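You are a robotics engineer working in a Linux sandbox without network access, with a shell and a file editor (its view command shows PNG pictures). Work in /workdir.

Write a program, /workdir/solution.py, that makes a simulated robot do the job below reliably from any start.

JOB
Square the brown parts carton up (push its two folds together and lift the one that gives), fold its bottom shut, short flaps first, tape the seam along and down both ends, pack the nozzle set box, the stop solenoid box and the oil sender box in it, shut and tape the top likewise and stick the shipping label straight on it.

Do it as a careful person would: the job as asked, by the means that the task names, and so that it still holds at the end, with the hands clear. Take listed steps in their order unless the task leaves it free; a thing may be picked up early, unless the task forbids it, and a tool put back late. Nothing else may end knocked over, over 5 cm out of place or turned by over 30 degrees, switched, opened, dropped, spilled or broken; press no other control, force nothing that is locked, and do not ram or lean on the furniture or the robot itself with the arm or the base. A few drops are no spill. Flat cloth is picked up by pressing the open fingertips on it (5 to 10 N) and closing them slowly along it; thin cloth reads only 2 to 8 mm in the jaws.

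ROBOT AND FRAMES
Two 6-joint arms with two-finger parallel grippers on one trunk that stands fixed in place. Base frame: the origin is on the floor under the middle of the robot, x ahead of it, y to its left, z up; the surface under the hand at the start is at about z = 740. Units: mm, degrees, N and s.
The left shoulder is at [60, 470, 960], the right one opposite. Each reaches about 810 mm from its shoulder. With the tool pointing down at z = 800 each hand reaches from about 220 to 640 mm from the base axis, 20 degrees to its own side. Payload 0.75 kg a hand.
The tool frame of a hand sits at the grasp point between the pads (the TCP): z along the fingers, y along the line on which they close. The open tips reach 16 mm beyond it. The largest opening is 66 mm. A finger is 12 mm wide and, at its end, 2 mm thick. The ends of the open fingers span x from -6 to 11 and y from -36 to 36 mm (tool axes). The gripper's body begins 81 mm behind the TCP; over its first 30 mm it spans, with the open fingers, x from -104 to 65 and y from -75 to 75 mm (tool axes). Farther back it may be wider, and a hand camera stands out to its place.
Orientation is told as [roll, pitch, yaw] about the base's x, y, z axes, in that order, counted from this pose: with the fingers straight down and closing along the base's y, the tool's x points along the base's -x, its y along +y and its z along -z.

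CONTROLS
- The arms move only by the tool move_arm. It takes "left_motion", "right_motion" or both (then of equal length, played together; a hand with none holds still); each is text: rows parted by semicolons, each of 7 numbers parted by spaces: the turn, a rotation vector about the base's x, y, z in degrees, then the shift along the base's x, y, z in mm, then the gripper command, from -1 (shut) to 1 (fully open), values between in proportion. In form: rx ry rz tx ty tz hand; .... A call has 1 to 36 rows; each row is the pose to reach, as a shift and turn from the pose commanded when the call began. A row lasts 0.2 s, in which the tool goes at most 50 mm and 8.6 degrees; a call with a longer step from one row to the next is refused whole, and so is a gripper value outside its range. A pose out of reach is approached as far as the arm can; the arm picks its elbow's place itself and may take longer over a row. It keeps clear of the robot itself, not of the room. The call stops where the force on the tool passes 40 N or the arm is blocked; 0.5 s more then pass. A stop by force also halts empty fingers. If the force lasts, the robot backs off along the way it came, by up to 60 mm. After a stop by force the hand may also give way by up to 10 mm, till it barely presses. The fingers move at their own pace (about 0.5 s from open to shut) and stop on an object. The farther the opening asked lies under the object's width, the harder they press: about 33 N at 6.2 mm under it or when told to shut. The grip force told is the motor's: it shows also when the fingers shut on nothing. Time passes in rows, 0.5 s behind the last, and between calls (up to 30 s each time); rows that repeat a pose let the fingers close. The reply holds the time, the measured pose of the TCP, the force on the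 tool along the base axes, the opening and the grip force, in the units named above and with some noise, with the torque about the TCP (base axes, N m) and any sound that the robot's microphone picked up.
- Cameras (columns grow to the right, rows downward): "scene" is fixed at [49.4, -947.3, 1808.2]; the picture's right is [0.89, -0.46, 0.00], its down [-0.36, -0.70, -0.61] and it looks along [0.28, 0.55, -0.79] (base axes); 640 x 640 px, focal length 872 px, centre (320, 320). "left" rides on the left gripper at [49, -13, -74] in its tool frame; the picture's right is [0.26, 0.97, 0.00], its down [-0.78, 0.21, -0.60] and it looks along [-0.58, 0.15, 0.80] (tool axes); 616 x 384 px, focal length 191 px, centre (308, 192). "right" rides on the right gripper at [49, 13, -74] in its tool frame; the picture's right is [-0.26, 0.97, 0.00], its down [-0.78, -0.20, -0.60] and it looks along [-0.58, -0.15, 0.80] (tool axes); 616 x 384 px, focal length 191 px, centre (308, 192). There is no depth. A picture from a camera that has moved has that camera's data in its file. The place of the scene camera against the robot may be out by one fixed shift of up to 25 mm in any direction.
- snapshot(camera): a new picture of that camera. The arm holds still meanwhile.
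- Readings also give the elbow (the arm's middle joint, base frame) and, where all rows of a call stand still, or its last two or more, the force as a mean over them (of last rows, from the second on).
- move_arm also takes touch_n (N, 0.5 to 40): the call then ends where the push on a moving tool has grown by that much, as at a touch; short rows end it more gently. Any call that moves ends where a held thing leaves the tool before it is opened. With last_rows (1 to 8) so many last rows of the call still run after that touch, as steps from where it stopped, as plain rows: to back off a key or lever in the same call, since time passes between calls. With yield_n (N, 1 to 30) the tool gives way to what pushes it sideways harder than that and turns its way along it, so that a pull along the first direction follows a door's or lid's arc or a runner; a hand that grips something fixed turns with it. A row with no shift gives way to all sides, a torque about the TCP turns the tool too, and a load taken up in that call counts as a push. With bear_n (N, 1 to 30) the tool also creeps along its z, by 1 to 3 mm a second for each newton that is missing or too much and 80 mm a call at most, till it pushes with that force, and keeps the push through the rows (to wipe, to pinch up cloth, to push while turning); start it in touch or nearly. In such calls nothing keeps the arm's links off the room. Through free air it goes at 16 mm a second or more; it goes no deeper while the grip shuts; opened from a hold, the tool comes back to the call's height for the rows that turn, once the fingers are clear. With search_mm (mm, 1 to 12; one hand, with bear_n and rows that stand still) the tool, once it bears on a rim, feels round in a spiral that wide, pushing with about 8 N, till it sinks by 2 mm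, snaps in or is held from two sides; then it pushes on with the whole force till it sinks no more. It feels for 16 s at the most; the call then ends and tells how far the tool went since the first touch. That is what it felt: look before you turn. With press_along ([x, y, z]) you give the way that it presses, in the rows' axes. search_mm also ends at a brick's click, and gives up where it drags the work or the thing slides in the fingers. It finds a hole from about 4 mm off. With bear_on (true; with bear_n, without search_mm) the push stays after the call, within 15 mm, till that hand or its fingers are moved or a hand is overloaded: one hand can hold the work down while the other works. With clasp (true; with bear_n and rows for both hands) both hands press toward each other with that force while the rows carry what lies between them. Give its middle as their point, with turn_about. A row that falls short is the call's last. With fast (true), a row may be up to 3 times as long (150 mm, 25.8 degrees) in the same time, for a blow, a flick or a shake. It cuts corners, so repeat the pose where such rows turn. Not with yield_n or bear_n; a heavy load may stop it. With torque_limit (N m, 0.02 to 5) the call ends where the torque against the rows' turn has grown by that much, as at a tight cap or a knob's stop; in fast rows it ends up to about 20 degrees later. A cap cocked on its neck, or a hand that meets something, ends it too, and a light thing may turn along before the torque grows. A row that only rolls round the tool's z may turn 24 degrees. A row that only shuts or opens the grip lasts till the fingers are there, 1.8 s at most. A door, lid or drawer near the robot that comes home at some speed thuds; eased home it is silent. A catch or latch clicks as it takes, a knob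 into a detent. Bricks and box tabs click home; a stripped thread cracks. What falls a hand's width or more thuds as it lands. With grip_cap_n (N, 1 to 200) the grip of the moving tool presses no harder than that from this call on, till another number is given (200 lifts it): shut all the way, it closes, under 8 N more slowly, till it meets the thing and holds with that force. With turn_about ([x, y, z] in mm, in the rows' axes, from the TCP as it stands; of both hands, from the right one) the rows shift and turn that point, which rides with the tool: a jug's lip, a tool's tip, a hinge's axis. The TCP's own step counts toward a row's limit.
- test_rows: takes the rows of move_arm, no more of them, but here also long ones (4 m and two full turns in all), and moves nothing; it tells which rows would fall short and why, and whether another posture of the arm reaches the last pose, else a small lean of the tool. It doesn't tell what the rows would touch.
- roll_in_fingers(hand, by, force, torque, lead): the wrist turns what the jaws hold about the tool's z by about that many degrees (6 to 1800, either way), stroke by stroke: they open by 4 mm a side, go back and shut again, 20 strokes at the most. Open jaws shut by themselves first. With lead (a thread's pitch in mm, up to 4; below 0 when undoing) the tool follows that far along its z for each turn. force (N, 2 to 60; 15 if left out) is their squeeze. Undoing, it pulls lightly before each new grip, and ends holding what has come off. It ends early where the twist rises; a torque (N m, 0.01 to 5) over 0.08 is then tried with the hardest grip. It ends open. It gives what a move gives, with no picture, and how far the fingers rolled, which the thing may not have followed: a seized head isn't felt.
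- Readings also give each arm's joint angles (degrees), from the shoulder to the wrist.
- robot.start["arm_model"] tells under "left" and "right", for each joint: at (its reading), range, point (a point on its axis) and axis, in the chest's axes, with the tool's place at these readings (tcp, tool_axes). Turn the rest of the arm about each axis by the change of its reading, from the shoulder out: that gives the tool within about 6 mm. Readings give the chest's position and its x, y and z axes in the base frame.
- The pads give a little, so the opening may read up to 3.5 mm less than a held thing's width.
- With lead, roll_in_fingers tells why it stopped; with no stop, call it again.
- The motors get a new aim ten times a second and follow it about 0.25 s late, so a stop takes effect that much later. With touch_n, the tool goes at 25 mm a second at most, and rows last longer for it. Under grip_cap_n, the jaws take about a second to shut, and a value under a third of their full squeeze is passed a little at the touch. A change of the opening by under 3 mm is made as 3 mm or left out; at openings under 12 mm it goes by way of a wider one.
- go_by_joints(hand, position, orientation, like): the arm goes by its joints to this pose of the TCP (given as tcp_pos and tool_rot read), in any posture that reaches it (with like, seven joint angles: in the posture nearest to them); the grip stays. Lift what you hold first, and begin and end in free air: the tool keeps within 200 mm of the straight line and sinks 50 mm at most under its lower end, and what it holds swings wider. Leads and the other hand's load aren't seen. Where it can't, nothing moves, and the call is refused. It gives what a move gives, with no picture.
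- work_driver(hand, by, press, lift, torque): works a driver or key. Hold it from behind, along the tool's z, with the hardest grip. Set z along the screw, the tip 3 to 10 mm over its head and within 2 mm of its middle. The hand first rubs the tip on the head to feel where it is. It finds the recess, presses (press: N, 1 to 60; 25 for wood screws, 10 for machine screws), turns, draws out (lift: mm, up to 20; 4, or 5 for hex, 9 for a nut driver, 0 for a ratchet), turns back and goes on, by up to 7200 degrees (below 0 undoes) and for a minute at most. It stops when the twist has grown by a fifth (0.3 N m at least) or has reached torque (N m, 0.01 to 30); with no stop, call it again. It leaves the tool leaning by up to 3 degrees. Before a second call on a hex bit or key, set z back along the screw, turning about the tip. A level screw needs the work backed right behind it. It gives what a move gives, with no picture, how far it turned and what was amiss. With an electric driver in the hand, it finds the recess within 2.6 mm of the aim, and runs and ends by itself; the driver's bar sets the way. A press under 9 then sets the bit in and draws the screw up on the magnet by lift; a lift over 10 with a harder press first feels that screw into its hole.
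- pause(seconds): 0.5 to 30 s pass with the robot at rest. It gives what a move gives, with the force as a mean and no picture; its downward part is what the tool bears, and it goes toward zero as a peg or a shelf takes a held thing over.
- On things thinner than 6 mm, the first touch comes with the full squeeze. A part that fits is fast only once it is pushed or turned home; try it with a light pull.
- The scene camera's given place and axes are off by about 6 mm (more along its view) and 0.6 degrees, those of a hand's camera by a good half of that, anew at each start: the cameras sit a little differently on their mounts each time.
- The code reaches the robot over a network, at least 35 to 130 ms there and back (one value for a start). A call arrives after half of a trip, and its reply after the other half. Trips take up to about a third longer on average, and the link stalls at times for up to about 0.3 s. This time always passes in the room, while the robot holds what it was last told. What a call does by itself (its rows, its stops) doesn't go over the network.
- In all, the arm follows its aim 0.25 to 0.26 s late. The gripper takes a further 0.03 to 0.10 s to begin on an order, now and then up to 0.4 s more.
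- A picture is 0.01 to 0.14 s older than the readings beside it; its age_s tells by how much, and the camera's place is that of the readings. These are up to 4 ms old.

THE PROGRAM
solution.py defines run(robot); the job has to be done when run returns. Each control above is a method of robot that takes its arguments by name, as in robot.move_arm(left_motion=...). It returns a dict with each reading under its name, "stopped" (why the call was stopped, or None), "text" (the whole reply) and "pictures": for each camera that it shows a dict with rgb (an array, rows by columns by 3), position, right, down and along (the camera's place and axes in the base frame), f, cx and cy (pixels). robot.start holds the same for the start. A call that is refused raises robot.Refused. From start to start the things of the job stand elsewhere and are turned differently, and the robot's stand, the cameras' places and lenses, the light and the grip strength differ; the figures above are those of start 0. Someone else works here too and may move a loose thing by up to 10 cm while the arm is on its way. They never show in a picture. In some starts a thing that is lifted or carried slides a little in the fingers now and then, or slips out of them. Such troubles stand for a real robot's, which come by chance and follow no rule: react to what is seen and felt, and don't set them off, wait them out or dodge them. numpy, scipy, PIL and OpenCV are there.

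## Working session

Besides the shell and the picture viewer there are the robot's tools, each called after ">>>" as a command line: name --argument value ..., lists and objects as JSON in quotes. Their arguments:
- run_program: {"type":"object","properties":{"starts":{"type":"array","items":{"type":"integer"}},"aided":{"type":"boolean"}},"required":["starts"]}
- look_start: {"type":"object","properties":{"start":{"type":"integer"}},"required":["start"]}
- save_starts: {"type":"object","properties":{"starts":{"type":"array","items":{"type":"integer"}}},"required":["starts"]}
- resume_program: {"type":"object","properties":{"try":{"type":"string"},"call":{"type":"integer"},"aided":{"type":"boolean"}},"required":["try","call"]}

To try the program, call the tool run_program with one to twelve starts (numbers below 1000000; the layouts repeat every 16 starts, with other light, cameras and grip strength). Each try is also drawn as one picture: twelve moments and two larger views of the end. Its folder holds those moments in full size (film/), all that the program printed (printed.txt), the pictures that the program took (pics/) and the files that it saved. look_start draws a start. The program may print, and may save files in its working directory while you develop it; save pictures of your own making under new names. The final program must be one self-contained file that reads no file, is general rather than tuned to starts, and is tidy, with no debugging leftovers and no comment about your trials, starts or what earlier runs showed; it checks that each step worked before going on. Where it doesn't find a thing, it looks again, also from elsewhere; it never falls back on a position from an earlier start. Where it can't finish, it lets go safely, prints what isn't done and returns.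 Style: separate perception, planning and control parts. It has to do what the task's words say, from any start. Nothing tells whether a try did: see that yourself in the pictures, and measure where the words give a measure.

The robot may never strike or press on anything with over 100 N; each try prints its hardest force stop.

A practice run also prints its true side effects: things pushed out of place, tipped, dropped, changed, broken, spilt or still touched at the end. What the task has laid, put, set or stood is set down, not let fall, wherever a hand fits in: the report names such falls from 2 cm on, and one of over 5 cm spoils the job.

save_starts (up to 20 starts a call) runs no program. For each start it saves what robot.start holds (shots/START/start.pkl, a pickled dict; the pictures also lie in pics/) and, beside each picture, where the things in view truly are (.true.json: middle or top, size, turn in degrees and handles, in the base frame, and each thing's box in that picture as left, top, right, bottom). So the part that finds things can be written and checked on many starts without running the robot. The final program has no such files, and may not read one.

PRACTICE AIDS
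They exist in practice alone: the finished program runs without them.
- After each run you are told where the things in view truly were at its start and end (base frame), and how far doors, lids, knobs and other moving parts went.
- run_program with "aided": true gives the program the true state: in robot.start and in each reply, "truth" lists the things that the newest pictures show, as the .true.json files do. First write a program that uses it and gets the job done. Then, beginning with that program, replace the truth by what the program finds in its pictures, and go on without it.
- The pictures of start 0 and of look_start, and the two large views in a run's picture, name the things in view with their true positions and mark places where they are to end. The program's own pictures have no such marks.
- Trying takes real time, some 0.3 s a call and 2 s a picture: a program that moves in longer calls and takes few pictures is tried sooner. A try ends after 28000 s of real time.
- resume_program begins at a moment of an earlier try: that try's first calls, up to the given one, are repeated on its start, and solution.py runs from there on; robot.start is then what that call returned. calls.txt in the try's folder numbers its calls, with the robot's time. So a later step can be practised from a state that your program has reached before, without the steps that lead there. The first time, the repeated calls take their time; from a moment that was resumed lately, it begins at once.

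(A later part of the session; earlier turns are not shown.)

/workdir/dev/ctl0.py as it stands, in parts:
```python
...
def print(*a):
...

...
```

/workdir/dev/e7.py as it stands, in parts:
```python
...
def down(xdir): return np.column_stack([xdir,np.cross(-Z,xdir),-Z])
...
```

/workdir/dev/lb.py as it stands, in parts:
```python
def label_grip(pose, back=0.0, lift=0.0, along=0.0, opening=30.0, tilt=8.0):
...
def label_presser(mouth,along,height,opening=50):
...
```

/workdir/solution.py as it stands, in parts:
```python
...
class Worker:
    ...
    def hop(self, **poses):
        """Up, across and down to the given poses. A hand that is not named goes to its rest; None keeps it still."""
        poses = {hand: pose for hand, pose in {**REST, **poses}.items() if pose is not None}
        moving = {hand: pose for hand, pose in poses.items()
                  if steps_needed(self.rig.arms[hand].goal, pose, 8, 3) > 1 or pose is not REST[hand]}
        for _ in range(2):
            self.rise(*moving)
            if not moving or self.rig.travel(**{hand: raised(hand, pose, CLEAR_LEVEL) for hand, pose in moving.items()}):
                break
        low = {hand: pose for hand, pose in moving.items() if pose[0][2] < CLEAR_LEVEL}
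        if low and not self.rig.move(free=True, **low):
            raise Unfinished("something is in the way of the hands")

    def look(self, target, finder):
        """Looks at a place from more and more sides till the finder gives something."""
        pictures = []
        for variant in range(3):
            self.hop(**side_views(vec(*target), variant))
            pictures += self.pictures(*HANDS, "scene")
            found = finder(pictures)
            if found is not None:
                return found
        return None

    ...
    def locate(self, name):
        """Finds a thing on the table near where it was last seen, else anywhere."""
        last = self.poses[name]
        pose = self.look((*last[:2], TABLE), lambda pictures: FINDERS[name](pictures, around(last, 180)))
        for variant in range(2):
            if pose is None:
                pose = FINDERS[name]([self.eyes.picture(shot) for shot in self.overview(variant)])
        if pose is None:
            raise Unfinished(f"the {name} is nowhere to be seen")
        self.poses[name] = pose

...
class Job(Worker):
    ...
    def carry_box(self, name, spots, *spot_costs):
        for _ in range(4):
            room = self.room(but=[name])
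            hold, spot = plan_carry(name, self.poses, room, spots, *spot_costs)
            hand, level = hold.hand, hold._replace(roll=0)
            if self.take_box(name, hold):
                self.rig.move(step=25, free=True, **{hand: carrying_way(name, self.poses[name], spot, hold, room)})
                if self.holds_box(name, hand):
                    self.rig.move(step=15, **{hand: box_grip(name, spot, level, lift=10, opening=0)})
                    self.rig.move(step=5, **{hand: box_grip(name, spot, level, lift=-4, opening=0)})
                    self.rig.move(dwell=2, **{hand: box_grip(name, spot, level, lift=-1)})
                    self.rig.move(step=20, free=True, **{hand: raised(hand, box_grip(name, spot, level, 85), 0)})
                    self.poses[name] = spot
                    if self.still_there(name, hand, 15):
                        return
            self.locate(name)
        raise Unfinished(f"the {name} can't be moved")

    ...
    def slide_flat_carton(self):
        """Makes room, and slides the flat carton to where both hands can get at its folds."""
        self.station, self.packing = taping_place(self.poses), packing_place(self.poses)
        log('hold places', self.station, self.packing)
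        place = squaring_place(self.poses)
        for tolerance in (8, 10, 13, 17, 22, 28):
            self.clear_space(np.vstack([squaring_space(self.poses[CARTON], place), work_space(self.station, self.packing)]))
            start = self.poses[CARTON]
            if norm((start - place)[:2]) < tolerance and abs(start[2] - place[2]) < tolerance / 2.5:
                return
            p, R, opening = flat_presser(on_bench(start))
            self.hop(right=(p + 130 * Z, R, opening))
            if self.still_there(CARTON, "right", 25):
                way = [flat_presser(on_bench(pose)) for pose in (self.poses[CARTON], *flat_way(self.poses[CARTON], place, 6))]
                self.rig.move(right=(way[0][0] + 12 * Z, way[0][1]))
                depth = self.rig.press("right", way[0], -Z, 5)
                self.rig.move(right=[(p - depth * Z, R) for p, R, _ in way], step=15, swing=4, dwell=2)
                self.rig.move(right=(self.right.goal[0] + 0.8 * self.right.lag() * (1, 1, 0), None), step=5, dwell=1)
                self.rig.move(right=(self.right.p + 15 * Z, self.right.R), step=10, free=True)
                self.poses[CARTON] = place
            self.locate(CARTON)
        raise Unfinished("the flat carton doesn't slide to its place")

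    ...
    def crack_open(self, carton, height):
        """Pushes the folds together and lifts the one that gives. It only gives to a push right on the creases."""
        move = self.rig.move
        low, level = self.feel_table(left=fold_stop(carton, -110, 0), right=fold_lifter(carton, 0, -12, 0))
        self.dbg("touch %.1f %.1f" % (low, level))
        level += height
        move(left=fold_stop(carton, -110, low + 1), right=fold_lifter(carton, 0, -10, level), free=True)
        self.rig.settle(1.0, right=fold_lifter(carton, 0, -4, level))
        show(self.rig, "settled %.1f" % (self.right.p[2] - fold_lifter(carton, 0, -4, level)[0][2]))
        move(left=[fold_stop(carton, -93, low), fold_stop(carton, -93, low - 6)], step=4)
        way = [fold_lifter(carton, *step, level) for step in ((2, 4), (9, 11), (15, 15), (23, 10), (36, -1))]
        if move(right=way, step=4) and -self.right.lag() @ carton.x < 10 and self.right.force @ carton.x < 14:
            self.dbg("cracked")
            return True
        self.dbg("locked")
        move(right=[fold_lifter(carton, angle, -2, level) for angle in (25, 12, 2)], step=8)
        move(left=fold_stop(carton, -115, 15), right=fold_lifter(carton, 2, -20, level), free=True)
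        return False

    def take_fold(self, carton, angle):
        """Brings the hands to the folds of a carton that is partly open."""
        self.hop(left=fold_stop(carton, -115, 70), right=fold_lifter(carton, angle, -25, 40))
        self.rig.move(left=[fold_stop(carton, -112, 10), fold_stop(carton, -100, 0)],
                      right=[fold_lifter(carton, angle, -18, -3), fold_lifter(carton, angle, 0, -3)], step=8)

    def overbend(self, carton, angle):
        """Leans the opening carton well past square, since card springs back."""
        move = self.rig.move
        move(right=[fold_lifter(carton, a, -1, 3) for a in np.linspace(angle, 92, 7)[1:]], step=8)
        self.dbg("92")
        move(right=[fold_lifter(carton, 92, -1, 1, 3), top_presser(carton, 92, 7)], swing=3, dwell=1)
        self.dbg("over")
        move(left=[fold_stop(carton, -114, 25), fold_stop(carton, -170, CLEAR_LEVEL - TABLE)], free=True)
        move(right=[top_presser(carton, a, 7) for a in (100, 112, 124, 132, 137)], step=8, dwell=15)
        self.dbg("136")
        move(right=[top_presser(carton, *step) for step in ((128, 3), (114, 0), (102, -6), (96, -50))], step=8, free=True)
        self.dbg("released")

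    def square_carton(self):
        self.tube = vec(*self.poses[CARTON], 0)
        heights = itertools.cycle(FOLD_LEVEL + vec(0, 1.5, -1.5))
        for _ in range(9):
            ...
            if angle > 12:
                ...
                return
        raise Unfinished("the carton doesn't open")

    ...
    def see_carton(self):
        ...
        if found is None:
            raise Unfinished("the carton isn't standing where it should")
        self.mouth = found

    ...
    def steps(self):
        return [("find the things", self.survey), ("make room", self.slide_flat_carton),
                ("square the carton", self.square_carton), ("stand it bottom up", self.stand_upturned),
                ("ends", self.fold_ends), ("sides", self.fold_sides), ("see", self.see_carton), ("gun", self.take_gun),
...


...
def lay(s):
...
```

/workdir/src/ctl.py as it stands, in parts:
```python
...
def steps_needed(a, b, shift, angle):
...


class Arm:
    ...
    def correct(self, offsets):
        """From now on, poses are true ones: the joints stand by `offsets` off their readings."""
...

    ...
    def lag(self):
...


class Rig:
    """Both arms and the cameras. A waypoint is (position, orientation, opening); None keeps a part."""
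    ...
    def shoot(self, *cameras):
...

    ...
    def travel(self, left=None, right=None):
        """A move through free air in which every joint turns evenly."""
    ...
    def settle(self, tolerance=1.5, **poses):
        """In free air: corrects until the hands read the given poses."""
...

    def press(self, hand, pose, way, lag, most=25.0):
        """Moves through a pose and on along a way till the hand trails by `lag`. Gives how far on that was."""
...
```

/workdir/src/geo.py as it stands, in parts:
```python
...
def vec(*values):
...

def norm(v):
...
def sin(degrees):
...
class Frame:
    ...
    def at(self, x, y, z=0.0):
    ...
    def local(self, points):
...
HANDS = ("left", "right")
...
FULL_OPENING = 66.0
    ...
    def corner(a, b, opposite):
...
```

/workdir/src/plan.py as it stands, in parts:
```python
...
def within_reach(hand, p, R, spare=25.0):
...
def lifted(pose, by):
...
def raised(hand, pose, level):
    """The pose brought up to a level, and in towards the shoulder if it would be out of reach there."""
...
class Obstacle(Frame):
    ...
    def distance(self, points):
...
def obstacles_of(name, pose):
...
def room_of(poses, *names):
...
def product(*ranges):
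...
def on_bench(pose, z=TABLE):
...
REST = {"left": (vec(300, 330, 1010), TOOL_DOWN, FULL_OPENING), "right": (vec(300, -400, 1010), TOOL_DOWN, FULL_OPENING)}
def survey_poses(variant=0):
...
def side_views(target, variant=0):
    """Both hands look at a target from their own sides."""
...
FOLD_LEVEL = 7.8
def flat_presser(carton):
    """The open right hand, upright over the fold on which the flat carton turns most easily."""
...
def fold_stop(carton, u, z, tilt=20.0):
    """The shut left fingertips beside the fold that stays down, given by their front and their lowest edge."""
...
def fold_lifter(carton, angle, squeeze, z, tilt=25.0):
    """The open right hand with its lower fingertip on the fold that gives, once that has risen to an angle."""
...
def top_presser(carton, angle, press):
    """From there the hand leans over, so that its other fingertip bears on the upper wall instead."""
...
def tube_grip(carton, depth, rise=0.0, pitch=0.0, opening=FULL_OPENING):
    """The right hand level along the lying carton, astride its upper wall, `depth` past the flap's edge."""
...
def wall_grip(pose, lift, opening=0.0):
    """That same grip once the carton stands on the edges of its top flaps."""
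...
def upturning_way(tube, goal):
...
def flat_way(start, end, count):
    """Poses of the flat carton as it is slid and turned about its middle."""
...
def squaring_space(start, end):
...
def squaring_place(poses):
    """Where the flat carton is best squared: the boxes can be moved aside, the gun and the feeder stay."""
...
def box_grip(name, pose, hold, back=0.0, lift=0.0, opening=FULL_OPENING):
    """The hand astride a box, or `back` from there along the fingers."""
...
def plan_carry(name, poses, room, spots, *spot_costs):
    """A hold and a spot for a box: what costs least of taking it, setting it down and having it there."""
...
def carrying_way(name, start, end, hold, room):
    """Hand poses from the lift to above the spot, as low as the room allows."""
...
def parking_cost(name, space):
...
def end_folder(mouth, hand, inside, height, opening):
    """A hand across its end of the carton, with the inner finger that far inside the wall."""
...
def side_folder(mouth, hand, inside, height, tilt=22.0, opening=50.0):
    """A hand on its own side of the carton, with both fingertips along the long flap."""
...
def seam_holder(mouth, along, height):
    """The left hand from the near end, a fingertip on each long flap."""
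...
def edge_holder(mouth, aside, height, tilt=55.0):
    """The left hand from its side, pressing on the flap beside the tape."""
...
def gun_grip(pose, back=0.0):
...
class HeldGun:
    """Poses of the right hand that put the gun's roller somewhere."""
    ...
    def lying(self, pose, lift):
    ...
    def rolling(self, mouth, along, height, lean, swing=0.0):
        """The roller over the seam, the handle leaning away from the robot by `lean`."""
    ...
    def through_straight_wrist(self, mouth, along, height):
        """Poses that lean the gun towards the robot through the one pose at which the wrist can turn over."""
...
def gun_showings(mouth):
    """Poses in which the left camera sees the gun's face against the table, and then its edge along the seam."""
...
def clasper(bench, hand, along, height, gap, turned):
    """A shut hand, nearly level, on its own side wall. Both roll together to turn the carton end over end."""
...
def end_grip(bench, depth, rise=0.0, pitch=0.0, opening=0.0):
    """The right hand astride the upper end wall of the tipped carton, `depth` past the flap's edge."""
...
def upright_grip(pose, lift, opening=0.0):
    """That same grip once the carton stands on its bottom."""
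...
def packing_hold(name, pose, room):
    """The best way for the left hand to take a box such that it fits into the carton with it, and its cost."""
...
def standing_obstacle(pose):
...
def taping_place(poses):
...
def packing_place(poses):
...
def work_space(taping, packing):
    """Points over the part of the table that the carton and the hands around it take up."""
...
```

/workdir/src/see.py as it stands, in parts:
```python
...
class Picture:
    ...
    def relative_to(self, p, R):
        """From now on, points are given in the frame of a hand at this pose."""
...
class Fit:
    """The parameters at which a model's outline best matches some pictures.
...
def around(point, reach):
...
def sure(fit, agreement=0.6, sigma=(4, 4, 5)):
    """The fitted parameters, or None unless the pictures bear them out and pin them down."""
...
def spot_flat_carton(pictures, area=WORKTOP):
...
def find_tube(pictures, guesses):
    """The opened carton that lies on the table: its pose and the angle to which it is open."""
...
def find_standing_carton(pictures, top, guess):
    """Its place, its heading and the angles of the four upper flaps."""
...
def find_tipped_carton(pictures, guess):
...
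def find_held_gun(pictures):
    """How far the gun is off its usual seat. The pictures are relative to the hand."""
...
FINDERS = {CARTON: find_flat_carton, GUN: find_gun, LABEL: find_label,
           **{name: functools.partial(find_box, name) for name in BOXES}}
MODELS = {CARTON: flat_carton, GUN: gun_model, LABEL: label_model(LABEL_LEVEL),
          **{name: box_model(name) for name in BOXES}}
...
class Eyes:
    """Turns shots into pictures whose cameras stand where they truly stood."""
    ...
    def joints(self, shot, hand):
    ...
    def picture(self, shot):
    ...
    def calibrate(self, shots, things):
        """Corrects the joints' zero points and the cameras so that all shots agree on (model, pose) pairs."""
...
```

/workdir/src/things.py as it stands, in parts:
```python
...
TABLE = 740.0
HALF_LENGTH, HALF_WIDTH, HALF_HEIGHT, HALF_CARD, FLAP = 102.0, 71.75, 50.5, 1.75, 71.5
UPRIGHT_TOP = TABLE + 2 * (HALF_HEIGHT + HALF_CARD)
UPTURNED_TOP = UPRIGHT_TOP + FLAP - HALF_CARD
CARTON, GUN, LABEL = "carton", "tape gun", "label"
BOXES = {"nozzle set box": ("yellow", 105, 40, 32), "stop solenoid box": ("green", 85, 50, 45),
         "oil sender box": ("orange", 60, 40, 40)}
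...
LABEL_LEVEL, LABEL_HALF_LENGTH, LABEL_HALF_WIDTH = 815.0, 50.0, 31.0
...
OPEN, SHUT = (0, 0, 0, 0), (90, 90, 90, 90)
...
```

```bash
cd /workdir; cp -r src /workdir/dev/src_v1; sed -n 1,15p src/geo.py; cat > src/job.py <<'EOF'


# ======================================================================================
# The job: getting about and looking, which every step needs
# ======================================================================================

CLEAR_LEVEL = 960.0


class Unfinished(Exception):
    """The job can't go on."""


def attempts(failure, count=3):
    """Counts the tries at a step, which leaves the loop once it is seen to have worked."""
    yield from range(count)
    raise Unfinished(failure)


class Worker:
    """The robot, and what it knows of the bench."""

    def __init__(self, robot):
        self.rig = Rig(robot)
        self.left, self.right = self.rig.left, self.rig.right
        self.eyes, self.poses, self.doubted = None, {}, set()
        self.taping_place = self.packing_place = self.gun_home = None
        self.tube = self.tipped = self.standing = self.top = None
        self.put_down = None

    @property
    def mouth(self):
        return on_bench(self.standing, self.top)

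    def room(self, but):
        """What a hand that goes for this thing has to keep clear of."""
        if self.standing is None:
            return room_of(self.poses, *(name for name in self.poses if name != but))
        others = (name for name in self.poses if name not in (but, CARTON))
        return room_of(self.poses, *others) + [standing_obstacle(self.standing)]

    def both(self, pose_of, frame, *steps, **options):
        """Both hands go through poses that mirror each other."""
        self.rig.move(**{hand: [pose_of(frame, hand, *step) for step in steps] for hand in HANDS}, **options)

    def rise(self, *hands):
        low = {hand: raised(hand, self.rig.arms[hand].goal, CLEAR_LEVEL) for hand in hands
               if self.rig.arms[hand].goal[0][2] < CLEAR_LEVEL - 5}
        if low:
            self.rig.move(free=True, **low)

    def hop(self, **poses):
        """Up, across and down to the given poses. A hand that is not named goes to its rest; None keeps it still."""
        poses = {hand: pose for hand, pose in {**REST, **poses}.items() if pose is not None}
        moving = {hand: pose for hand, pose in poses.items()
                  if steps_needed(self.rig.arms[hand].goal, pose, 8, 3) > 1 or pose is not REST[hand]}
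        for _ in range(2):
            self.rise(*moving)
            if not moving or self.rig.travel(**{hand: raised(hand, pose, CLEAR_LEVEL) for hand, pose in moving.items()}):
                break
        low = {hand: pose for hand, pose in moving.items() if pose[0][2] < CLEAR_LEVEL}
        if low:
            self.rig.move(free=True, **low)

    def check_grip(self, hand, width):
        if not -7 < self.rig.arms[hand].width - width < 5:
            raise Mishap(f"the {hand} hand doesn't hold what it should")

    def lower(self, *hands):
        """Lowers a load till it touches down."""
        self.rig.move(step=5, touch_n=10, **{hand: lifted(self.rig.arms[hand].goal, -130) for hand in hands})

    def let_go(self):
        """Puts down what is held, opens the hands and draws them back along the fingers."""
        put_down, self.put_down = self.put_down, None
        with contextlib.suppress(Mishap):
            if put_down and not self.rig.lost:
                put_down()
        for hand, arm in self.rig.arms.items():
            with contextlib.suppress(Mishap):
                if arm.p[2] < CLEAR_LEVEL + 60:
                    self.rig.move(dwell=2, grip_cap_n=200, **{hand: (None, None, min(FULL_OPENING, arm.width + 16))})
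                    back = within_reach(hand, arm.p - 110 * arm.R[:, 2] + 10 * Z, arm.R)
                    self.rig.move(step=20, free=True, **{hand: (back, arm.R)})

    @contextlib.contextmanager
    def careful(self):
        """After a mishap the hands let go safely, so that the step can look and try again."""
        self.rig.lost = False
        try:
            yield
        except Mishap:
            self.let_go()
        self.put_down = None

    def pictures(self, *cameras):
        return [self.eyes.picture(shot) for shot in self.rig.shoot(*cameras)]

    def look(self, target, finder):
        """Looks at a place from more and more sides till the finder gives something."""
        pictures = []
        for variant in range(3):
            self.hop(**side_views(vec(*target), variant))
            pictures += self.pictures(*HANDS, "scene")
            found = finder(pictures)
            if found is not None:
                return found
        return None

    def overview(self, variant):
        shots = []
        for i, poses in enumerate(survey_poses(variant)):
            self.hop(**poses)
            shots += self.rig.shoot(*HANDS, *["scene"] * (i % 4 == 0))
        return shots

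    def locate(self, name):
        """Finds a thing on the table near where it was last seen, else anywhere."""
        last = self.poses[name]
        pose = self.look((*last[:2], TABLE), lambda pictures: FINDERS[name](pictures, around(last, 180)))
        for variant in attempts(f"the {name} is nowhere to be seen"):
            if pose is None:
                pose = FINDERS[name]([self.eyes.picture(shot) for shot in self.overview(variant)])
            if pose is not None:
                self.poses[name] = pose
                return pose

    def glance(self, name, *hands):
        """The thing's pose as seen from where the hands hover; None unless it has hardly changed."""
        last = self.poses[name]
        pose = sure(Fit(MODELS[name], last, (8, 8, 5), self.pictures(*hands, "scene")))
        return pose if pose is not None and near(pose, last, 15, 12) else None

    def confirm(self, name, *hands):
        """Makes sure that nobody has moved a thing. One that had to be looked for just now is taken to be there."""
        pose = self.glance(name, *hands)
        if pose is None and name not in self.doubted:
            self.doubted.add(name)
            raise Mishap(f"the {name} has been moved")
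        self.doubted.discard(name)
        return self.poses[name] if pose is None else pose

    def sees_standing(self, top, guesses):
        found = self.look((*guesses[0][:2], top - 50), lambda pictures: find_standing_carton(pictures, top, guesses))
        if found is not None:
            self.top, self.standing = top, found
        return found is not None

    def see_carton(self, place=None, flaps=None):
        """Finds the standing carton, which may have gone to a place, and each flap to an angle. Gives their angles."""
        places = [self.standing[:3]] + [place] * (place is not None)
        angles = zip(self.standing[3:].clip(None, 90), self.standing[3:].clip(None, 90) if flaps is None else flaps)
        guesses = [vec(*where, *some) for where in places for some in product(*map(set, angles))]
        if not self.sees_standing(self.top, guesses):
            raise Unfinished("the carton isn't standing where it should")
        return self.standing[3:]


def survey(worker):
    """Finds everything, calibrates the arms and cameras on it, and chooses where to work."""
    for variant in range(3):
        shots = worker.overview(variant)
        eyes = worker.eyes = Eyes(shots)
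        eyes.calibrate(shots, [(flat_carton, spot_flat_carton([eyes.picture(shot) for shot in shots]))])
        pictures = [eyes.picture(shot) for shot in shots]
        found = {name: finder(pictures) for name, finder in FINDERS.items()}
        found = {name: pose for name, pose in found.items() if pose is not None}
        if CARTON in found:
            fit = eyes.calibrate(shots, [(MODELS[name], pose) for name, pose in found.items()])
            worker.poses.update(zip(found, fit.values.reshape(-1, 3)))
            if len(worker.poses) == len(FINDERS) and fit.agreement > 0.75:
                for hand, arm in worker.rig.arms.items():
                    arm.correct(eyes.offsets[hand])
                worker.taping_place, worker.packing_place = taping_place(worker.poses), packing_place(worker.poses)
                return
    raise Unfinished("not all things are seen clearly")


# ======================================================================================
# The job: handling boxes
# ======================================================================================

def take_box(worker, name, hold):
    hand, rig = hold.hand, worker.rig
    worker.hop(**{hand: raised(hand, box_grip(name, worker.poses[name], hold, 85), 0)})
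    pose = worker.poses[name] = worker.confirm(name, hand)
    rig.settle(**{hand: box_grip(name, pose, hold, 35)})
    rig.move(step=12, **{hand: box_grip(name, pose, hold)})
    if norm(rig.arms[hand].lag()) > 9:
        raise Mishap(f"a finger has landed on the {name}")
    rig.move(dwell=3, **{hand: (None, None, 0)})
    worker.check_grip(hand, BOXES[name][2])
    worker.put_down = functools.partial(return_box, worker, name, hold)


def set_box_down(worker, name, spot, hold):
    hand, level, move = hold.hand, hold._replace(roll=0), worker.rig.move
    move(step=15, **{hand: box_grip(name, spot, level, lift=10, opening=0)})
    move(step=5, **{hand: box_grip(name, spot, level, lift=-4, opening=0)})
    move(dwell=2, **{hand: box_grip(name, spot, level, lift=-1)})
    worker.poses[name], worker.put_down = spot, None
    move(step=20, free=True, **{hand: raised(hand, box_grip(name, spot, level, 85), 0)})


def return_box(worker, name, hold):
    worker.hop(**{hold.hand: box_grip(name, worker.poses[name], hold._replace(roll=0), lift=40, opening=0)})
    set_box_down(worker, name, worker.poses[name], hold)


def move_box(worker, name, spot_cost):
    """Carries a box to the spot on the table that costs least."""
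    for _ in attempts(f"the {name} can't be moved", 5):
        room = worker.room(name)
        hold, spot = plan_carry(name, worker.poses, room, spot_cost)
        with worker.careful():
            take_box(worker, name, hold)
            worker.rig.move(step=25, free=True, **{hold.hand: carrying_way(name, worker.poses[name], spot, hold, room)})
            worker.check_grip(hold.hand, BOXES[name][2])
            set_box_down(worker, name, spot, hold)
            if worker.glance(name, hold.hand) is not None:
                return
        if near(worker.locate(name), spot, 15, 180):
            return


def clear_space(worker, space):
    for name in BOXES:
        if obstacles_of(name, worker.poses[name])[0].distance(space) < 10:
            move_box(worker, name, parking_cost(name, space))


# ======================================================================================
# The job: squaring the carton up
# ======================================================================================

def slide_flat_carton(worker):
    """Makes room, and slides the flat carton to where both hands can get at its folds."""
    rig, arm, place = worker.rig, worker.right, squaring_place(worker.poses)
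    for attempt in attempts("the flat carton doesn't slide to its place", 7):
        start, tolerance = worker.poses[CARTON], 8 * 1.25 ** attempt
        clear_space(worker, np.vstack([squaring_space(start, place), work_space(worker.taping_place, worker.packing_place)]))
        if near(start, place, tolerance, tolerance / 2.5):
            return
        with worker.careful():
            worker.hop(right=lifted(flat_presser(on_bench(start)), 130))
            start = worker.confirm(CARTON, "right")
            way = [flat_presser(on_bench(pose)) for pose in (start, *flat_way(start, place, 6))]
            rig.move(right=lifted(way[0], 12))
            depth = rig.press("right", way[0], -Z, 5)
            rig.move(right=[lifted(pose, -depth) for pose in way], step=15, swing=4, dwell=2)
            rig.move(right=(arm.goal[0] + 0.8 * arm.lag() * (1, 1, 0), None), step=5, dwell=1)
            rig.move(right=(arm.p + 15 * Z, arm.R), step=10, free=True)
            worker.poses[CARTON] = place
        worker.locate(CARTON)


def crack_open(worker, carton, height):
    """Pushes the folds together and lifts the one that gives. It only gives to a push right on the creases."""
    move, poses = worker.rig.move, dict(left=fold_stop(carton, -110, 0), right=fold_lifter(carton, 0, -12, 0))
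    worker.hop(**{hand: lifted(pose, 70) for hand, pose in poses.items()})
    worker.confirm(CARTON, *HANDS)
    move(free=True, **{hand: lifted(pose, 10) for hand, pose in poses.items()})
    move(step=4, dwell=1, **{hand: lifted(pose, -5) for hand, pose in poses.items()})
    low, level = (worker.rig.arms[hand].p[2] - pose[0][2] for hand, pose in poses.items())
    level += height
    move(left=fold_stop(carton, -110, low + 1), right=fold_lifter(carton, 0, -10, level), free=True)
    worker.rig.settle(1.0, right=fold_lifter(carton, 0, -4, level))
    move(left=[fold_stop(carton, -93, low), fold_stop(carton, -93, low - 6)], step=4)
    move(right=[fold_lifter(carton, *step, level) for step in ((2, 4), (9, 11), (15, 15), (23, 10), (36, -1))], step=4)
    if -worker.right.lag() @ carton.x > 10 or worker.right.force @ carton.x > 14:
        move(right=[fold_lifter(carton, angle, -2, level) for angle in (25, 12, 2)], step=8)
        raise Mishap("the fold doesn't give")


def take_fold(worker, carton, angle):
    """Brings the hands to the folds of a carton that is partly open."""
    worker.hop(left=fold_stop(carton, -115, 70), right=fold_lifter(carton, angle, -25, 40))
    worker.rig.move(left=[fold_stop(carton, -112, 10), fold_stop(carton, -100, 0)],
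                    right=[fold_lifter(carton, angle, -18, -3), fold_lifter(carton, angle, 0, -3)], step=8)


def overbend(worker, carton, angle):
    """Leans the opening carton well past square, since card springs back."""
    move = worker.rig.move
    move(right=[fold_lifter(carton, a, -1, 3) for a in np.linspace(angle, 92, 7)[1:]], step=8)
    move(right=[fold_lifter(carton, 92, -1, 1, 3), top_presser(carton, 92, 7)], swing=3, dwell=1)
    move(left=[fold_stop(carton, -114, 25), fold_stop(carton, -170, CLEAR_LEVEL - TABLE)], free=True)
    move(right=[top_presser(carton, a, 7) for a in (100, 112, 124, 132, 137)], step=8, dwell=15)
    move(right=[top_presser(carton, *step) for step in ((128, 3), (114, 0), (102, -6), (96, -50))], step=8, free=True)


def see_tube(worker, *places):
    """Finds the carton as it lies on the table, however far it is open."""
    guesses = [vec(*place[:3], angle) for place in places for angle in (3, 30, 60, 90)]
    worker.tube = worker.look((*places[0][:2], TABLE + 70), lambda pictures: find_tube(pictures, guesses))
    if worker.tube is None:
        worker.tube = vec(*worker.locate(CARTON), 0)
    worker.poses[CARTON] = worker.tube[:3]


def square_carton(worker):
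    for attempt in attempts("the carton doesn't open", 9):
        angle = 0 if worker.tube is None else worker.tube[3]
        if angle < 12:
            slide_flat_carton(worker)
        carton = on_bench(worker.poses[CARTON])
        with worker.careful():
            if angle < 12:
                crack_open(worker, carton, FOLD_LEVEL + (0, 1.5, -1.5)[attempt % 3])
            else:
                take_fold(worker, carton, angle)
            overbend(worker, carton, 36 if angle < 12 else angle)
        see_tube(worker, worker.poses[CARTON])
        if worker.tube[3] > 85:
            return


# ======================================================================================
# The job: turning the carton
# ======================================================================================

def stand_upturned(worker):
    """Takes the lying carton by its upper wall and stands it on its top flaps."""
    move, goal = worker.rig.move, worker.taping_place
    for _ in attempts("the carton doesn't stand bottom up"):
        tube = on_bench(worker.tube)
        with worker.careful():
            worker.hop(right=tube_grip(tube, -25, 80, 38))
            move(right=[tube_grip(tube, -20, 15, 28), tube_grip(tube, -8, 5, 24)], free=True)
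            move(right=[tube_grip(tube, 50, -6, 22), tube_grip(tube, 80, -3, 12), tube_grip(tube, 82)], step=15, free=True)
            worker.rig.settle(right=tube_grip(tube, 82))
            move(right=(None, None, 0), dwell=4)
            worker.put_down = functools.partial(worker.lower, "right")
            move(right=upturning_way(tube, goal), step=22, swing=6, free=True)
            move(right=wall_grip(goal, -6), step=5, dwell=1)
            move(right=wall_grip(goal, -2, 36), dwell=2)
            worker.put_down = None
            move(right=wall_grip(goal, 110, 36), step=25, free=True)
        if worker.sees_standing(UPTURNED_TOP, [vec(*goal, *OPEN)]):
            return
        see_tube(worker, worker.tube)


def see_tipped(worker, guess):
    worker.tipped = worker.look((*guess[:2], TABLE + 100), lambda pictures: find_tipped_carton(pictures, guess))
    return worker.tipped is not None


def tip_over(worker):
    """Clasps the carton by its sides and turns it on to an end, with its open top towards the robot."""
    for _ in attempts("the carton doesn't tip over"):
        bench = on_bench(worker.standing)
        both = functools.partial(worker.both, clasper, bench)
        with worker.careful():
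            worker.hop(**{hand: clasper(bench, hand, -35, 230, 105, 0) for hand in HANDS})
            both((-35, 140, 92, 0), free=True)
            worker.rig.settle(**{hand: clasper(bench, hand, -35, 140, 86, 0) for hand in HANDS})
            both((-35, 140, 69, 0), step=4)
            worker.put_down = functools.partial(worker.lower, *HANDS)
            both((-35, 165, 69, 0), step=10)
            both(*((-35 + 50 * k, 165 + 55 * sin(180 * k) - 5 * k, 69, 90 * k) for k in np.linspace(0, 1, 13)[1:]), swing=8)
            both((15, 134, 69, 90), step=4)
            worker.put_down = None
            both((15, 136, 92, 90), step=8, free=True)
            both((15, 300, 120, 90), free=True)
        if see_tipped(worker, vec(*bench.at(-3, 0)[:2], bench.yaw)):
            return
        worker.see_carton()


def stand_upright(worker):
    """Takes the tipped carton by its upper wall and stands it on its bottom."""
    move, goal = worker.rig.move, worker.packing_place
    for _ in attempts("the carton doesn't stand on its bottom"):
        bench = on_bench(worker.tipped)
        with worker.careful():
            worker.hop(right=end_grip(bench, -40, 55, 30, 50))
            move(right=end_grip(bench, -22, 0, 10, 50), free=True)
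            move(right=[end_grip(bench, 20, 0, 5, 50), end_grip(bench, 70, 0, 0, 50)], step=15, free=True)
            worker.rig.settle(right=end_grip(bench, 82, 0, 0, 50))
            move(right=(None, None, 0), dwell=4)
            worker.put_down = functools.partial(worker.lower, "right")
            move(right=righting_way(bench, goal), step=20, swing=5, free=True)
            move(right=upright_grip(goal, -3), step=5, dwell=1)
            move(right=upright_grip(goal, -1, 32), dwell=2)
            worker.put_down = None
            move(right=upright_grip(goal, 125, 32), step=25, free=True)
        if worker.sees_standing(UPRIGHT_TOP, [vec(*goal, *OPEN)]):
            return
        if not see_tipped(worker, worker.tipped):
            raise Unfinished("the carton has fallen over")


# ======================================================================================
# The job: folding the flaps
# ======================================================================================

def fold_ends(worker):
    """Pushes both short flaps in and creases them against their walls; by those, draws the carton to its place."""
    gap = 29 if worker.top == UPRIGHT_TOP else 0
    pinch = 3 + 0.9 * gap, -30, gap
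    for attempt in attempts("the short flaps don't stay folded", 4):
        mouth, goal = worker.mouth, on_bench(worker.taping_place, worker.top)
        with worker.careful():
            worker.hop(**{hand: end_folder(mouth, hand, -16, 88, 6) for hand in HANDS})
            worker.both(end_folder, mouth, (-16, 45, 6), step=15, free=True)
            worker.both(end_folder, mouth, (10, 40, 60), (28, 30, 60), (38, 10, 60), (38, -28, 60), step=8)
            worker.both(end_folder, mouth, pinch, step=5, dwell=10, grip_cap_n=15)
            worker.both(end_folder, goal, pinch, step=6, swing=2, dwell=15 if gap else 5)
            worker.both(end_folder, goal, (34, -28, 60), dwell=2, grip_cap_n=200)
            worker.both(end_folder, goal, (34, 20, 60), (34, 90, 60), step=20, free=True)
        flaps = worker.see_carton(worker.taping_place, (90, 90, *worker.standing[5:]))
        if min(flaps[:2]) > 55 and near(worker.standing, worker.taping_place, 12 + 6 * attempt, 5 + 2 * attempt):
            return


FOLDING_WAY = (12, 46), (24, 41), (35, 26), (42, 11), (45, -4)
LIFTING_WAY = (-88, 2, 35), (-58, 6, 35), (-45, 34, 30), (-20, 46)


def fold_sides_together(worker):
    mouth = worker.mouth
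    worker.hop(**{hand: side_folder(mouth, hand, -25, 92) for hand in HANDS})
    worker.both(side_folder, mouth, (-25, 46), step=15, free=True)
    worker.both(side_folder, mouth, *FOLDING_WAY, step=7, dwell=10)


def fold_sides_singly(worker):
    """The right hand keeps both short flaps down till the first long one lies over them."""
    move = worker.rig.move
    left, right = (functools.partial(side_folder, worker.mouth, hand) for hand in HANDS)
    worker.hop(left=left(-90, 60, 35), right=right(42, 100, 22, FULL_OPENING))
    move(left=left(*LIFTING_WAY[0]), right=right(42, -16, 22, FULL_OPENING), step=12)
    move(left=[left(*step) for step in LIFTING_WAY[1:] + FOLDING_WAY], step=8)
    move(right=[right(42, 60), right(-90, 60, 35), right(*LIFTING_WAY[0])], step=25, free=True)
    move(right=[right(*step) for step in LIFTING_WAY[1:] + FOLDING_WAY], step=8, dwell=10)


def fold_sides(worker):
    """Creases the long flaps over the short ones. They spring halfway back, and are held down for the tape."""
    for attempt in attempts("the long flaps don't fold"):
        with worker.careful():
            (fold_sides_singly if attempt or worker.top == UPRIGHT_TOP else fold_sides_together)(worker)
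            worker.both(side_folder, worker.mouth, (40, 20), (25, 60), (0, 90), step=20, free=True)
        if min(worker.see_carton(flaps=(90, 90, 45, 45))[2:]) > 22:
            return


def spread_sides(worker):
    """Bends the long flaps outwards, to make room for a hand."""
    for _ in attempts("the long flaps don't stay open"):
        both = functools.partial(worker.both, side_folder, worker.mouth)
        with worker.careful():
            worker.hop(**{hand: side_folder(worker.mouth, hand, 18, 100) for hand in HANDS})
            both((18, 52), step=15, free=True)
            both((-10, 50), (-35, 37), (-48, 12), (-48, -3), (-44, -20), step=8, dwell=10)
            both((-40, 15), (-25, 55), (-15, 110), step=20, free=True)
        if max(worker.see_carton(flaps=(0, 0, -60, -60))[2:]) < -45:
            return


# ======================================================================================
# The job: taping
# ======================================================================================

def take_gun(worker):
    """Picks the gun up by its handle and sees how it sits in the hand."""
    move, arm = worker.rig.move, worker.right
    worker.hop(right=gun_grip(worker.poses[GUN], 130))
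    pose = worker.poses[GUN] = worker.confirm(GUN, "right")
    if worker.gun_home is None:
        worker.gun_home = pose
    worker.rig.settle(right=gun_grip(pose, 45))
    move(right=gun_grip(pose), step=10, free=True)
    move(right=(None, None, 0), dwell=5)
    worker.check_grip("right", GUN_HANDLE_WIDTH)
    worker.put_down = functools.partial(put_gun_back, worker, HeldGun(np.zeros(6)))
    move(right=(arm.p + 150 * Z, None), step=15, free=True)
    pictures = []
    for poses in gun_showings(worker.mouth):
        worker.check_grip("right", GUN_HANDLE_WIDTH)
        worker.hop(**poses)
        pictures += [picture.relative_to(arm.p, arm.R) for picture in worker.pictures("left", "scene")]
    slip = find_held_gun(pictures)
    if slip is None:
        raise Mishap("the gun isn't seen in the hand")
    gun = HeldGun(slip)
    worker.put_down = functools.partial(put_gun_back, worker, gun)
    if norm(slip[:3]) > 25 or norm(slip[3:]) > 12:
        raise Mishap("the gun sits badly in the hand")
    return gun


def roll(worker, gun, *steps, **options):
    worker.rig.move(right=[gun.rolling(worker.mouth, *step) for step in steps], **{"step": 5, "swing": 4, **options})
    worker.check_grip("right", GUN_HANDLE_WIDTH)


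def tape_far_half(worker, gun):
    """Up the far wall and along the seam, towards the left hand, which holds both flaps shut."""
    mouth, rig = worker.mouth, worker.rig
    rig.travel(left=seam_holder(mouth, -30, 85))
    rig.move(left=seam_holder(mouth, -30, 50), free=True)
    rig.move(left=seam_holder(mouth, -30, 5), step=8)
    rig.press("left", seam_holder(mouth, -30, 0), -Z, 14)
    roll(worker, gun, (140, 40, 10), (130, -TAPE_TAIL, 10), step=25, free=True)
    wall = 110 - rig.press("right", gun.rolling(mouth, 110, -TAPE_TAIL, 10), -mouth.x, 17, 28)
    roll(worker, gun, (wall, -15, 10), (100, 5, 10), (100, 22, 5), (94, 20, 0), (92, -3, 0), (25, -3, 0))


def tape_near_half(worker, gun):
    """With the left hand beside the tape: on along the seam and down the near wall, where a tilt cuts the tape."""
    mouth, rig = worker.mouth, worker.rig
    rig.move(left=[seam_holder(mouth, -35, 15), seam_holder(mouth, -70, 70)], step=15, free=True)
    rig.move(left=[edge_holder(mouth, 150, 70), edge_holder(mouth, 100, 50), edge_holder(mouth, 45, 30)], free=True)
    rig.press("left", edge_holder(mouth, 45, 0), -Z, 10)
    over = gun.through_straight_wrist(mouth, 25, 25)
    rig.move(right=[gun.rolling(mouth, 25, 25, 0), over[0]], step=20, swing=5, free=True)
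    rig.move(right=over[1:], step=45, swing=8.1, free=True)
    roll(worker, gun, (32, 22, -55), step=20, free=True)
    roll(worker, gun, (32, -8, -50), (15, -8, -50), (-5, -16, -50), (-30, -20, -50), (-85, -20, -50))
    roll(worker, gun, (-125, -10, -50), (-130, -14, -56))
    wall = rig.press("right", gun.rolling(mouth, -112, -14, -56), mouth.x, 14, 26) - 112
    roll(worker, gun, (wall, -TAPE_TAIL, -56), (wall, -TAPE_TAIL, -42), (wall - 2, -TAPE_TAIL - 2, -32),
         (-135, -TAPE_TAIL - 4, -24), swing=3)
    roll(worker, gun, (-145, 70, -30), step=20, free=True)
    rig.move(left=edge_holder(mouth, 75, 60), step=20, free=True)


def put_gun_back(worker, gun):
    mouth, move, arm = worker.mouth, worker.rig.move, worker.right
    worker.check_grip("right", GUN_HANDLE_WIDTH)
    worker.hop(right=None)
    low = 70 - mouth.local(arm.p + arm.R @ gun.roller)[2]
    if low > 10:
        move(right=lifted(arm.goal, low), step=20, free=True)
    if arm.joints[4] < 0:
        over = gun.through_straight_wrist(mouth, -20, 80)
        move(right=over[-1], step=30, swing=5, free=True)
        move(right=over[-2::-1], step=45, swing=8.1, free=True)
        move(right=gun.rolling(mouth, -20, 80, 0), free=True)
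    worker.hop(right=gun.lying(worker.gun_home, 25))
    worker.check_grip("right", GUN_HANDLE_WIDTH)
    move(right=gun.lying(worker.gun_home, -5), step=5)
    move(right=(None, None, 50), dwell=3)
    worker.poses[GUN], worker.put_down = worker.gun_home, None
    move(right=(arm.p + 15 * Z, None), step=10)
    move(right=(arm.p + 130 * Z, None), free=True)


def is_taped(worker):
    pictures = []
    for poses in tape_views(worker.mouth):
        worker.hop(**poses)
        pictures += worker.pictures(*HANDS)
        if tape_is_whole(pictures, worker.mouth):
            return True
    return False


def tape_seam(worker):
    """Tapes till the tape is seen to be whole, and leaves the gun where it lay."""
    taped = False
    if worker.gun_home is not None and not near(worker.locate(GUN), worker.gun_home, 30, 20):
        worker.gun_home = None
    for _ in attempts("the tape doesn't cover the seam and both ends", 5):
        with worker.careful():
            gun = take_gun(worker)
            if not taped:
                tape_far_half(worker, gun)
                tape_near_half(worker, gun)
            put_gun_back(worker, gun)
        if not taped:
            taped = min(worker.see_carton(flaps=SHUT)[2:]) > 65 and is_taped(worker)
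        pose = worker.locate(GUN)
        if taped and near(pose, worker.gun_home, 30, 20):
            return


# ======================================================================================
# The job: packing
# ======================================================================================

def lower_into_carton(worker, name, hold):
    move, width = worker.rig.move, BOXES[name][2]
    inside = functools.partial(in_carton, name, worker.mouth, hold)
    move(left=box_grip(name, worker.poses[name], hold, lift=40, opening=0), step=15, free=True)
    worker.check_grip("left", width)
    worker.hop(left=inside(190))
    worker.rig.settle(left=inside(150))
    worker.check_grip("left", width)
    if not move(left=inside(15), step=5, touch_n=16) and worker.left.p[2] > inside(30)[0][2]:
        raise Mishap(f"the {name} meets something on its way in")
    move(left=inside(-4), step=5, dwell=1)
    move(left=inside(-2, width + 10), dwell=2)
    worker.put_down = None
    move(left=[inside(40, width + 10), inside(190, width + 10)], step=20, free=True)


def is_packed(worker, name):
    """Looks into the carton, and for the box elsewhere if it isn't seen there."""
    worker.see_carton()
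    worker.hop(left=inside_view(worker.mouth))
    if shows_through(worker.pictures("left", "scene"), worker.mouth, BOXES[name][0]):
        return True
    return (np.abs(worker.mouth.local(vec(*worker.locate(name)[:2], 0))[:2]) < (HALF_LENGTH, HALF_WIDTH)).all()


def pack(name, worker):
    worker.locate(name)
    for _ in attempts(f"the {name} doesn't get into the carton", 5):
        room = worker.room(name)
        if packing_hold(name, worker.poses[name], room)[1] > 25:
            move_box(worker, name, lambda spot: 3 * packing_hold(name, spot, room)[1])
        hold, _ = packing_hold(name, worker.poses[name], room)
        with worker.careful():
            take_box(worker, name, hold)
            lower_into_carton(worker, name, hold)
        if is_packed(worker, name):
            del worker.poses[name]
            return


# ======================================================================================
# The job: the label
# ======================================================================================

def take_label(worker, hold):
    """Pinches the label's free corner and lifts it straight off the feeder."""
    rig = worker.rig
    worker.hop(left=label_grip(worker.poses[LABEL], LABEL_LEVEL + 20, hold, 60, 30), right=label_view(worker.poses[LABEL]))
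    grip = functools.partial(label_grip, worker.confirm(LABEL, "right"), hold=hold)
    rig.settle(left=grip(LABEL_LEVEL, back=30, opening=30))
    rig.move(left=grip(LABEL_LEVEL, opening=30), step=8, free=True)
    rig.settle(left=grip(LABEL_LEVEL, opening=30))
    rig.move(left=(None, None, 0), dwell=4)
    rig.move(left=grip(LABEL_LEVEL + 30), step=3, free=True)
    rig.move(left=grip(LABEL_LEVEL + 110), step=15, free=True)


def aim_label(worker, hold):
    """Holds the label over its place. Gives the pose to aim at for it to land there, however it sits in the fingers."""
    mouth, place = worker.mouth, label_place(worker.mouth)
    hover, pictures = label_grip(place, worker.top + 45, hold), []
    for view in held_label_views(mouth):
        worker.hop(left=None if pictures else hover, right=view)
        worker.rig.settle(left=hover)
        pictures += worker.pictures("right", "scene")
        seen = find_held_label(pictures, place, worker.top + 45, hold.tilt)
        if seen is not None:
            return corrected(place, seen)
    raise Mishap("the label isn't in the hand")


def press_label(worker, along, opening):
    worker.rig.move(right=label_presser(worker.mouth, along, 10, opening), free=True)
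    worker.rig.press("right", label_presser(worker.mouth, along, 0, opening), -Z, 6)


def lay_label(worker, aim, hold):
    """The right hand sticks the far half down, so that the left one can slip out from under the near corner."""
    rig, mouth = worker.rig, worker.mouth
    level = worker.top + label_rest(hold)
    rig.settle(left=label_grip(aim, worker.top + 38, hold))
    rig.move(left=label_grip(aim, level, hold), step=3, dwell=1)
    rig.travel(right=label_presser(mouth, 28, 70, 26))
    press_label(worker, 28, 26)
    rig.move(left=label_grip(aim, level + 3, hold, 0, 10), dwell=3)
    rig.move(left=label_grip(aim, level, hold, 50, 10), step=4)
    worker.hop(right=None)
    for along in (18, 6, -6, -18):
        rig.move(right=lifted(worker.right.goal, 18), step=10, free=True)
        press_label(worker, along, 48)
    rig.move(right=lifted(worker.right.goal, 40), step=10, free=True)


def stick_label(worker):
    for _ in attempts("the label doesn't get on to the carton", 4):
        hold = label_hold(worker.locate(LABEL))
        with worker.careful():
            take_label(worker, hold)
            lay_label(worker, aim_label(worker, hold), hold)
        worker.see_carton()
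        place = label_place(worker.mouth)
        seen = worker.look((*place[:2], worker.top), lambda pictures: find_stuck_label(pictures, place, worker.top))
        if seen is not None:
            if not near(seen, place, 25, 6):
                raise Unfinished("the label has gone on crooked")
            return


# ======================================================================================
# The job, step by step
# ======================================================================================

STEPS = [("find the things", survey),
         ("square the carton up", square_carton),
         ("stand it bottom up", stand_upturned),
         ("fold the bottom's short flaps", fold_ends),
         ("fold the bottom's long flaps", fold_sides),
         ("tape the bottom", tape_seam),
         ("tip the carton over", tip_over),
         ("stand it upright", stand_upright),
         ("open its top", spread_sides),
         *((f"pack the {name}", functools.partial(pack, name)) for name in BOXES),
         ("fold the top's short flaps", fold_ends),
         ("fold the top's long flaps", fold_sides),
         ("tape the top", tape_seam),
         ("stick the label on", stick_label)]


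def run(robot):
    worker = Worker(robot)
    for index, (_, step) in enumerate(STEPS):
        try:
            step(worker)
        except Exception as trouble:
            worker.let_go()
            print(f"Stopped: {trouble}. Not done: " + "; ".join(title for title, _ in STEPS[index:]) + ".")
            break
    else:
        print("The carton is packed, taped and labelled.")
    with contextlib.suppress(Mishap):
        worker.hop()
EOF
```

```text
import collections
import functools
import itertools
import math
import re

import cv2
import numpy as np
from scipy.optimize import least_squares
from scipy.spatial.transform import Rotation

# ======================================================================================
# Geometry
# ======================================================================================
```

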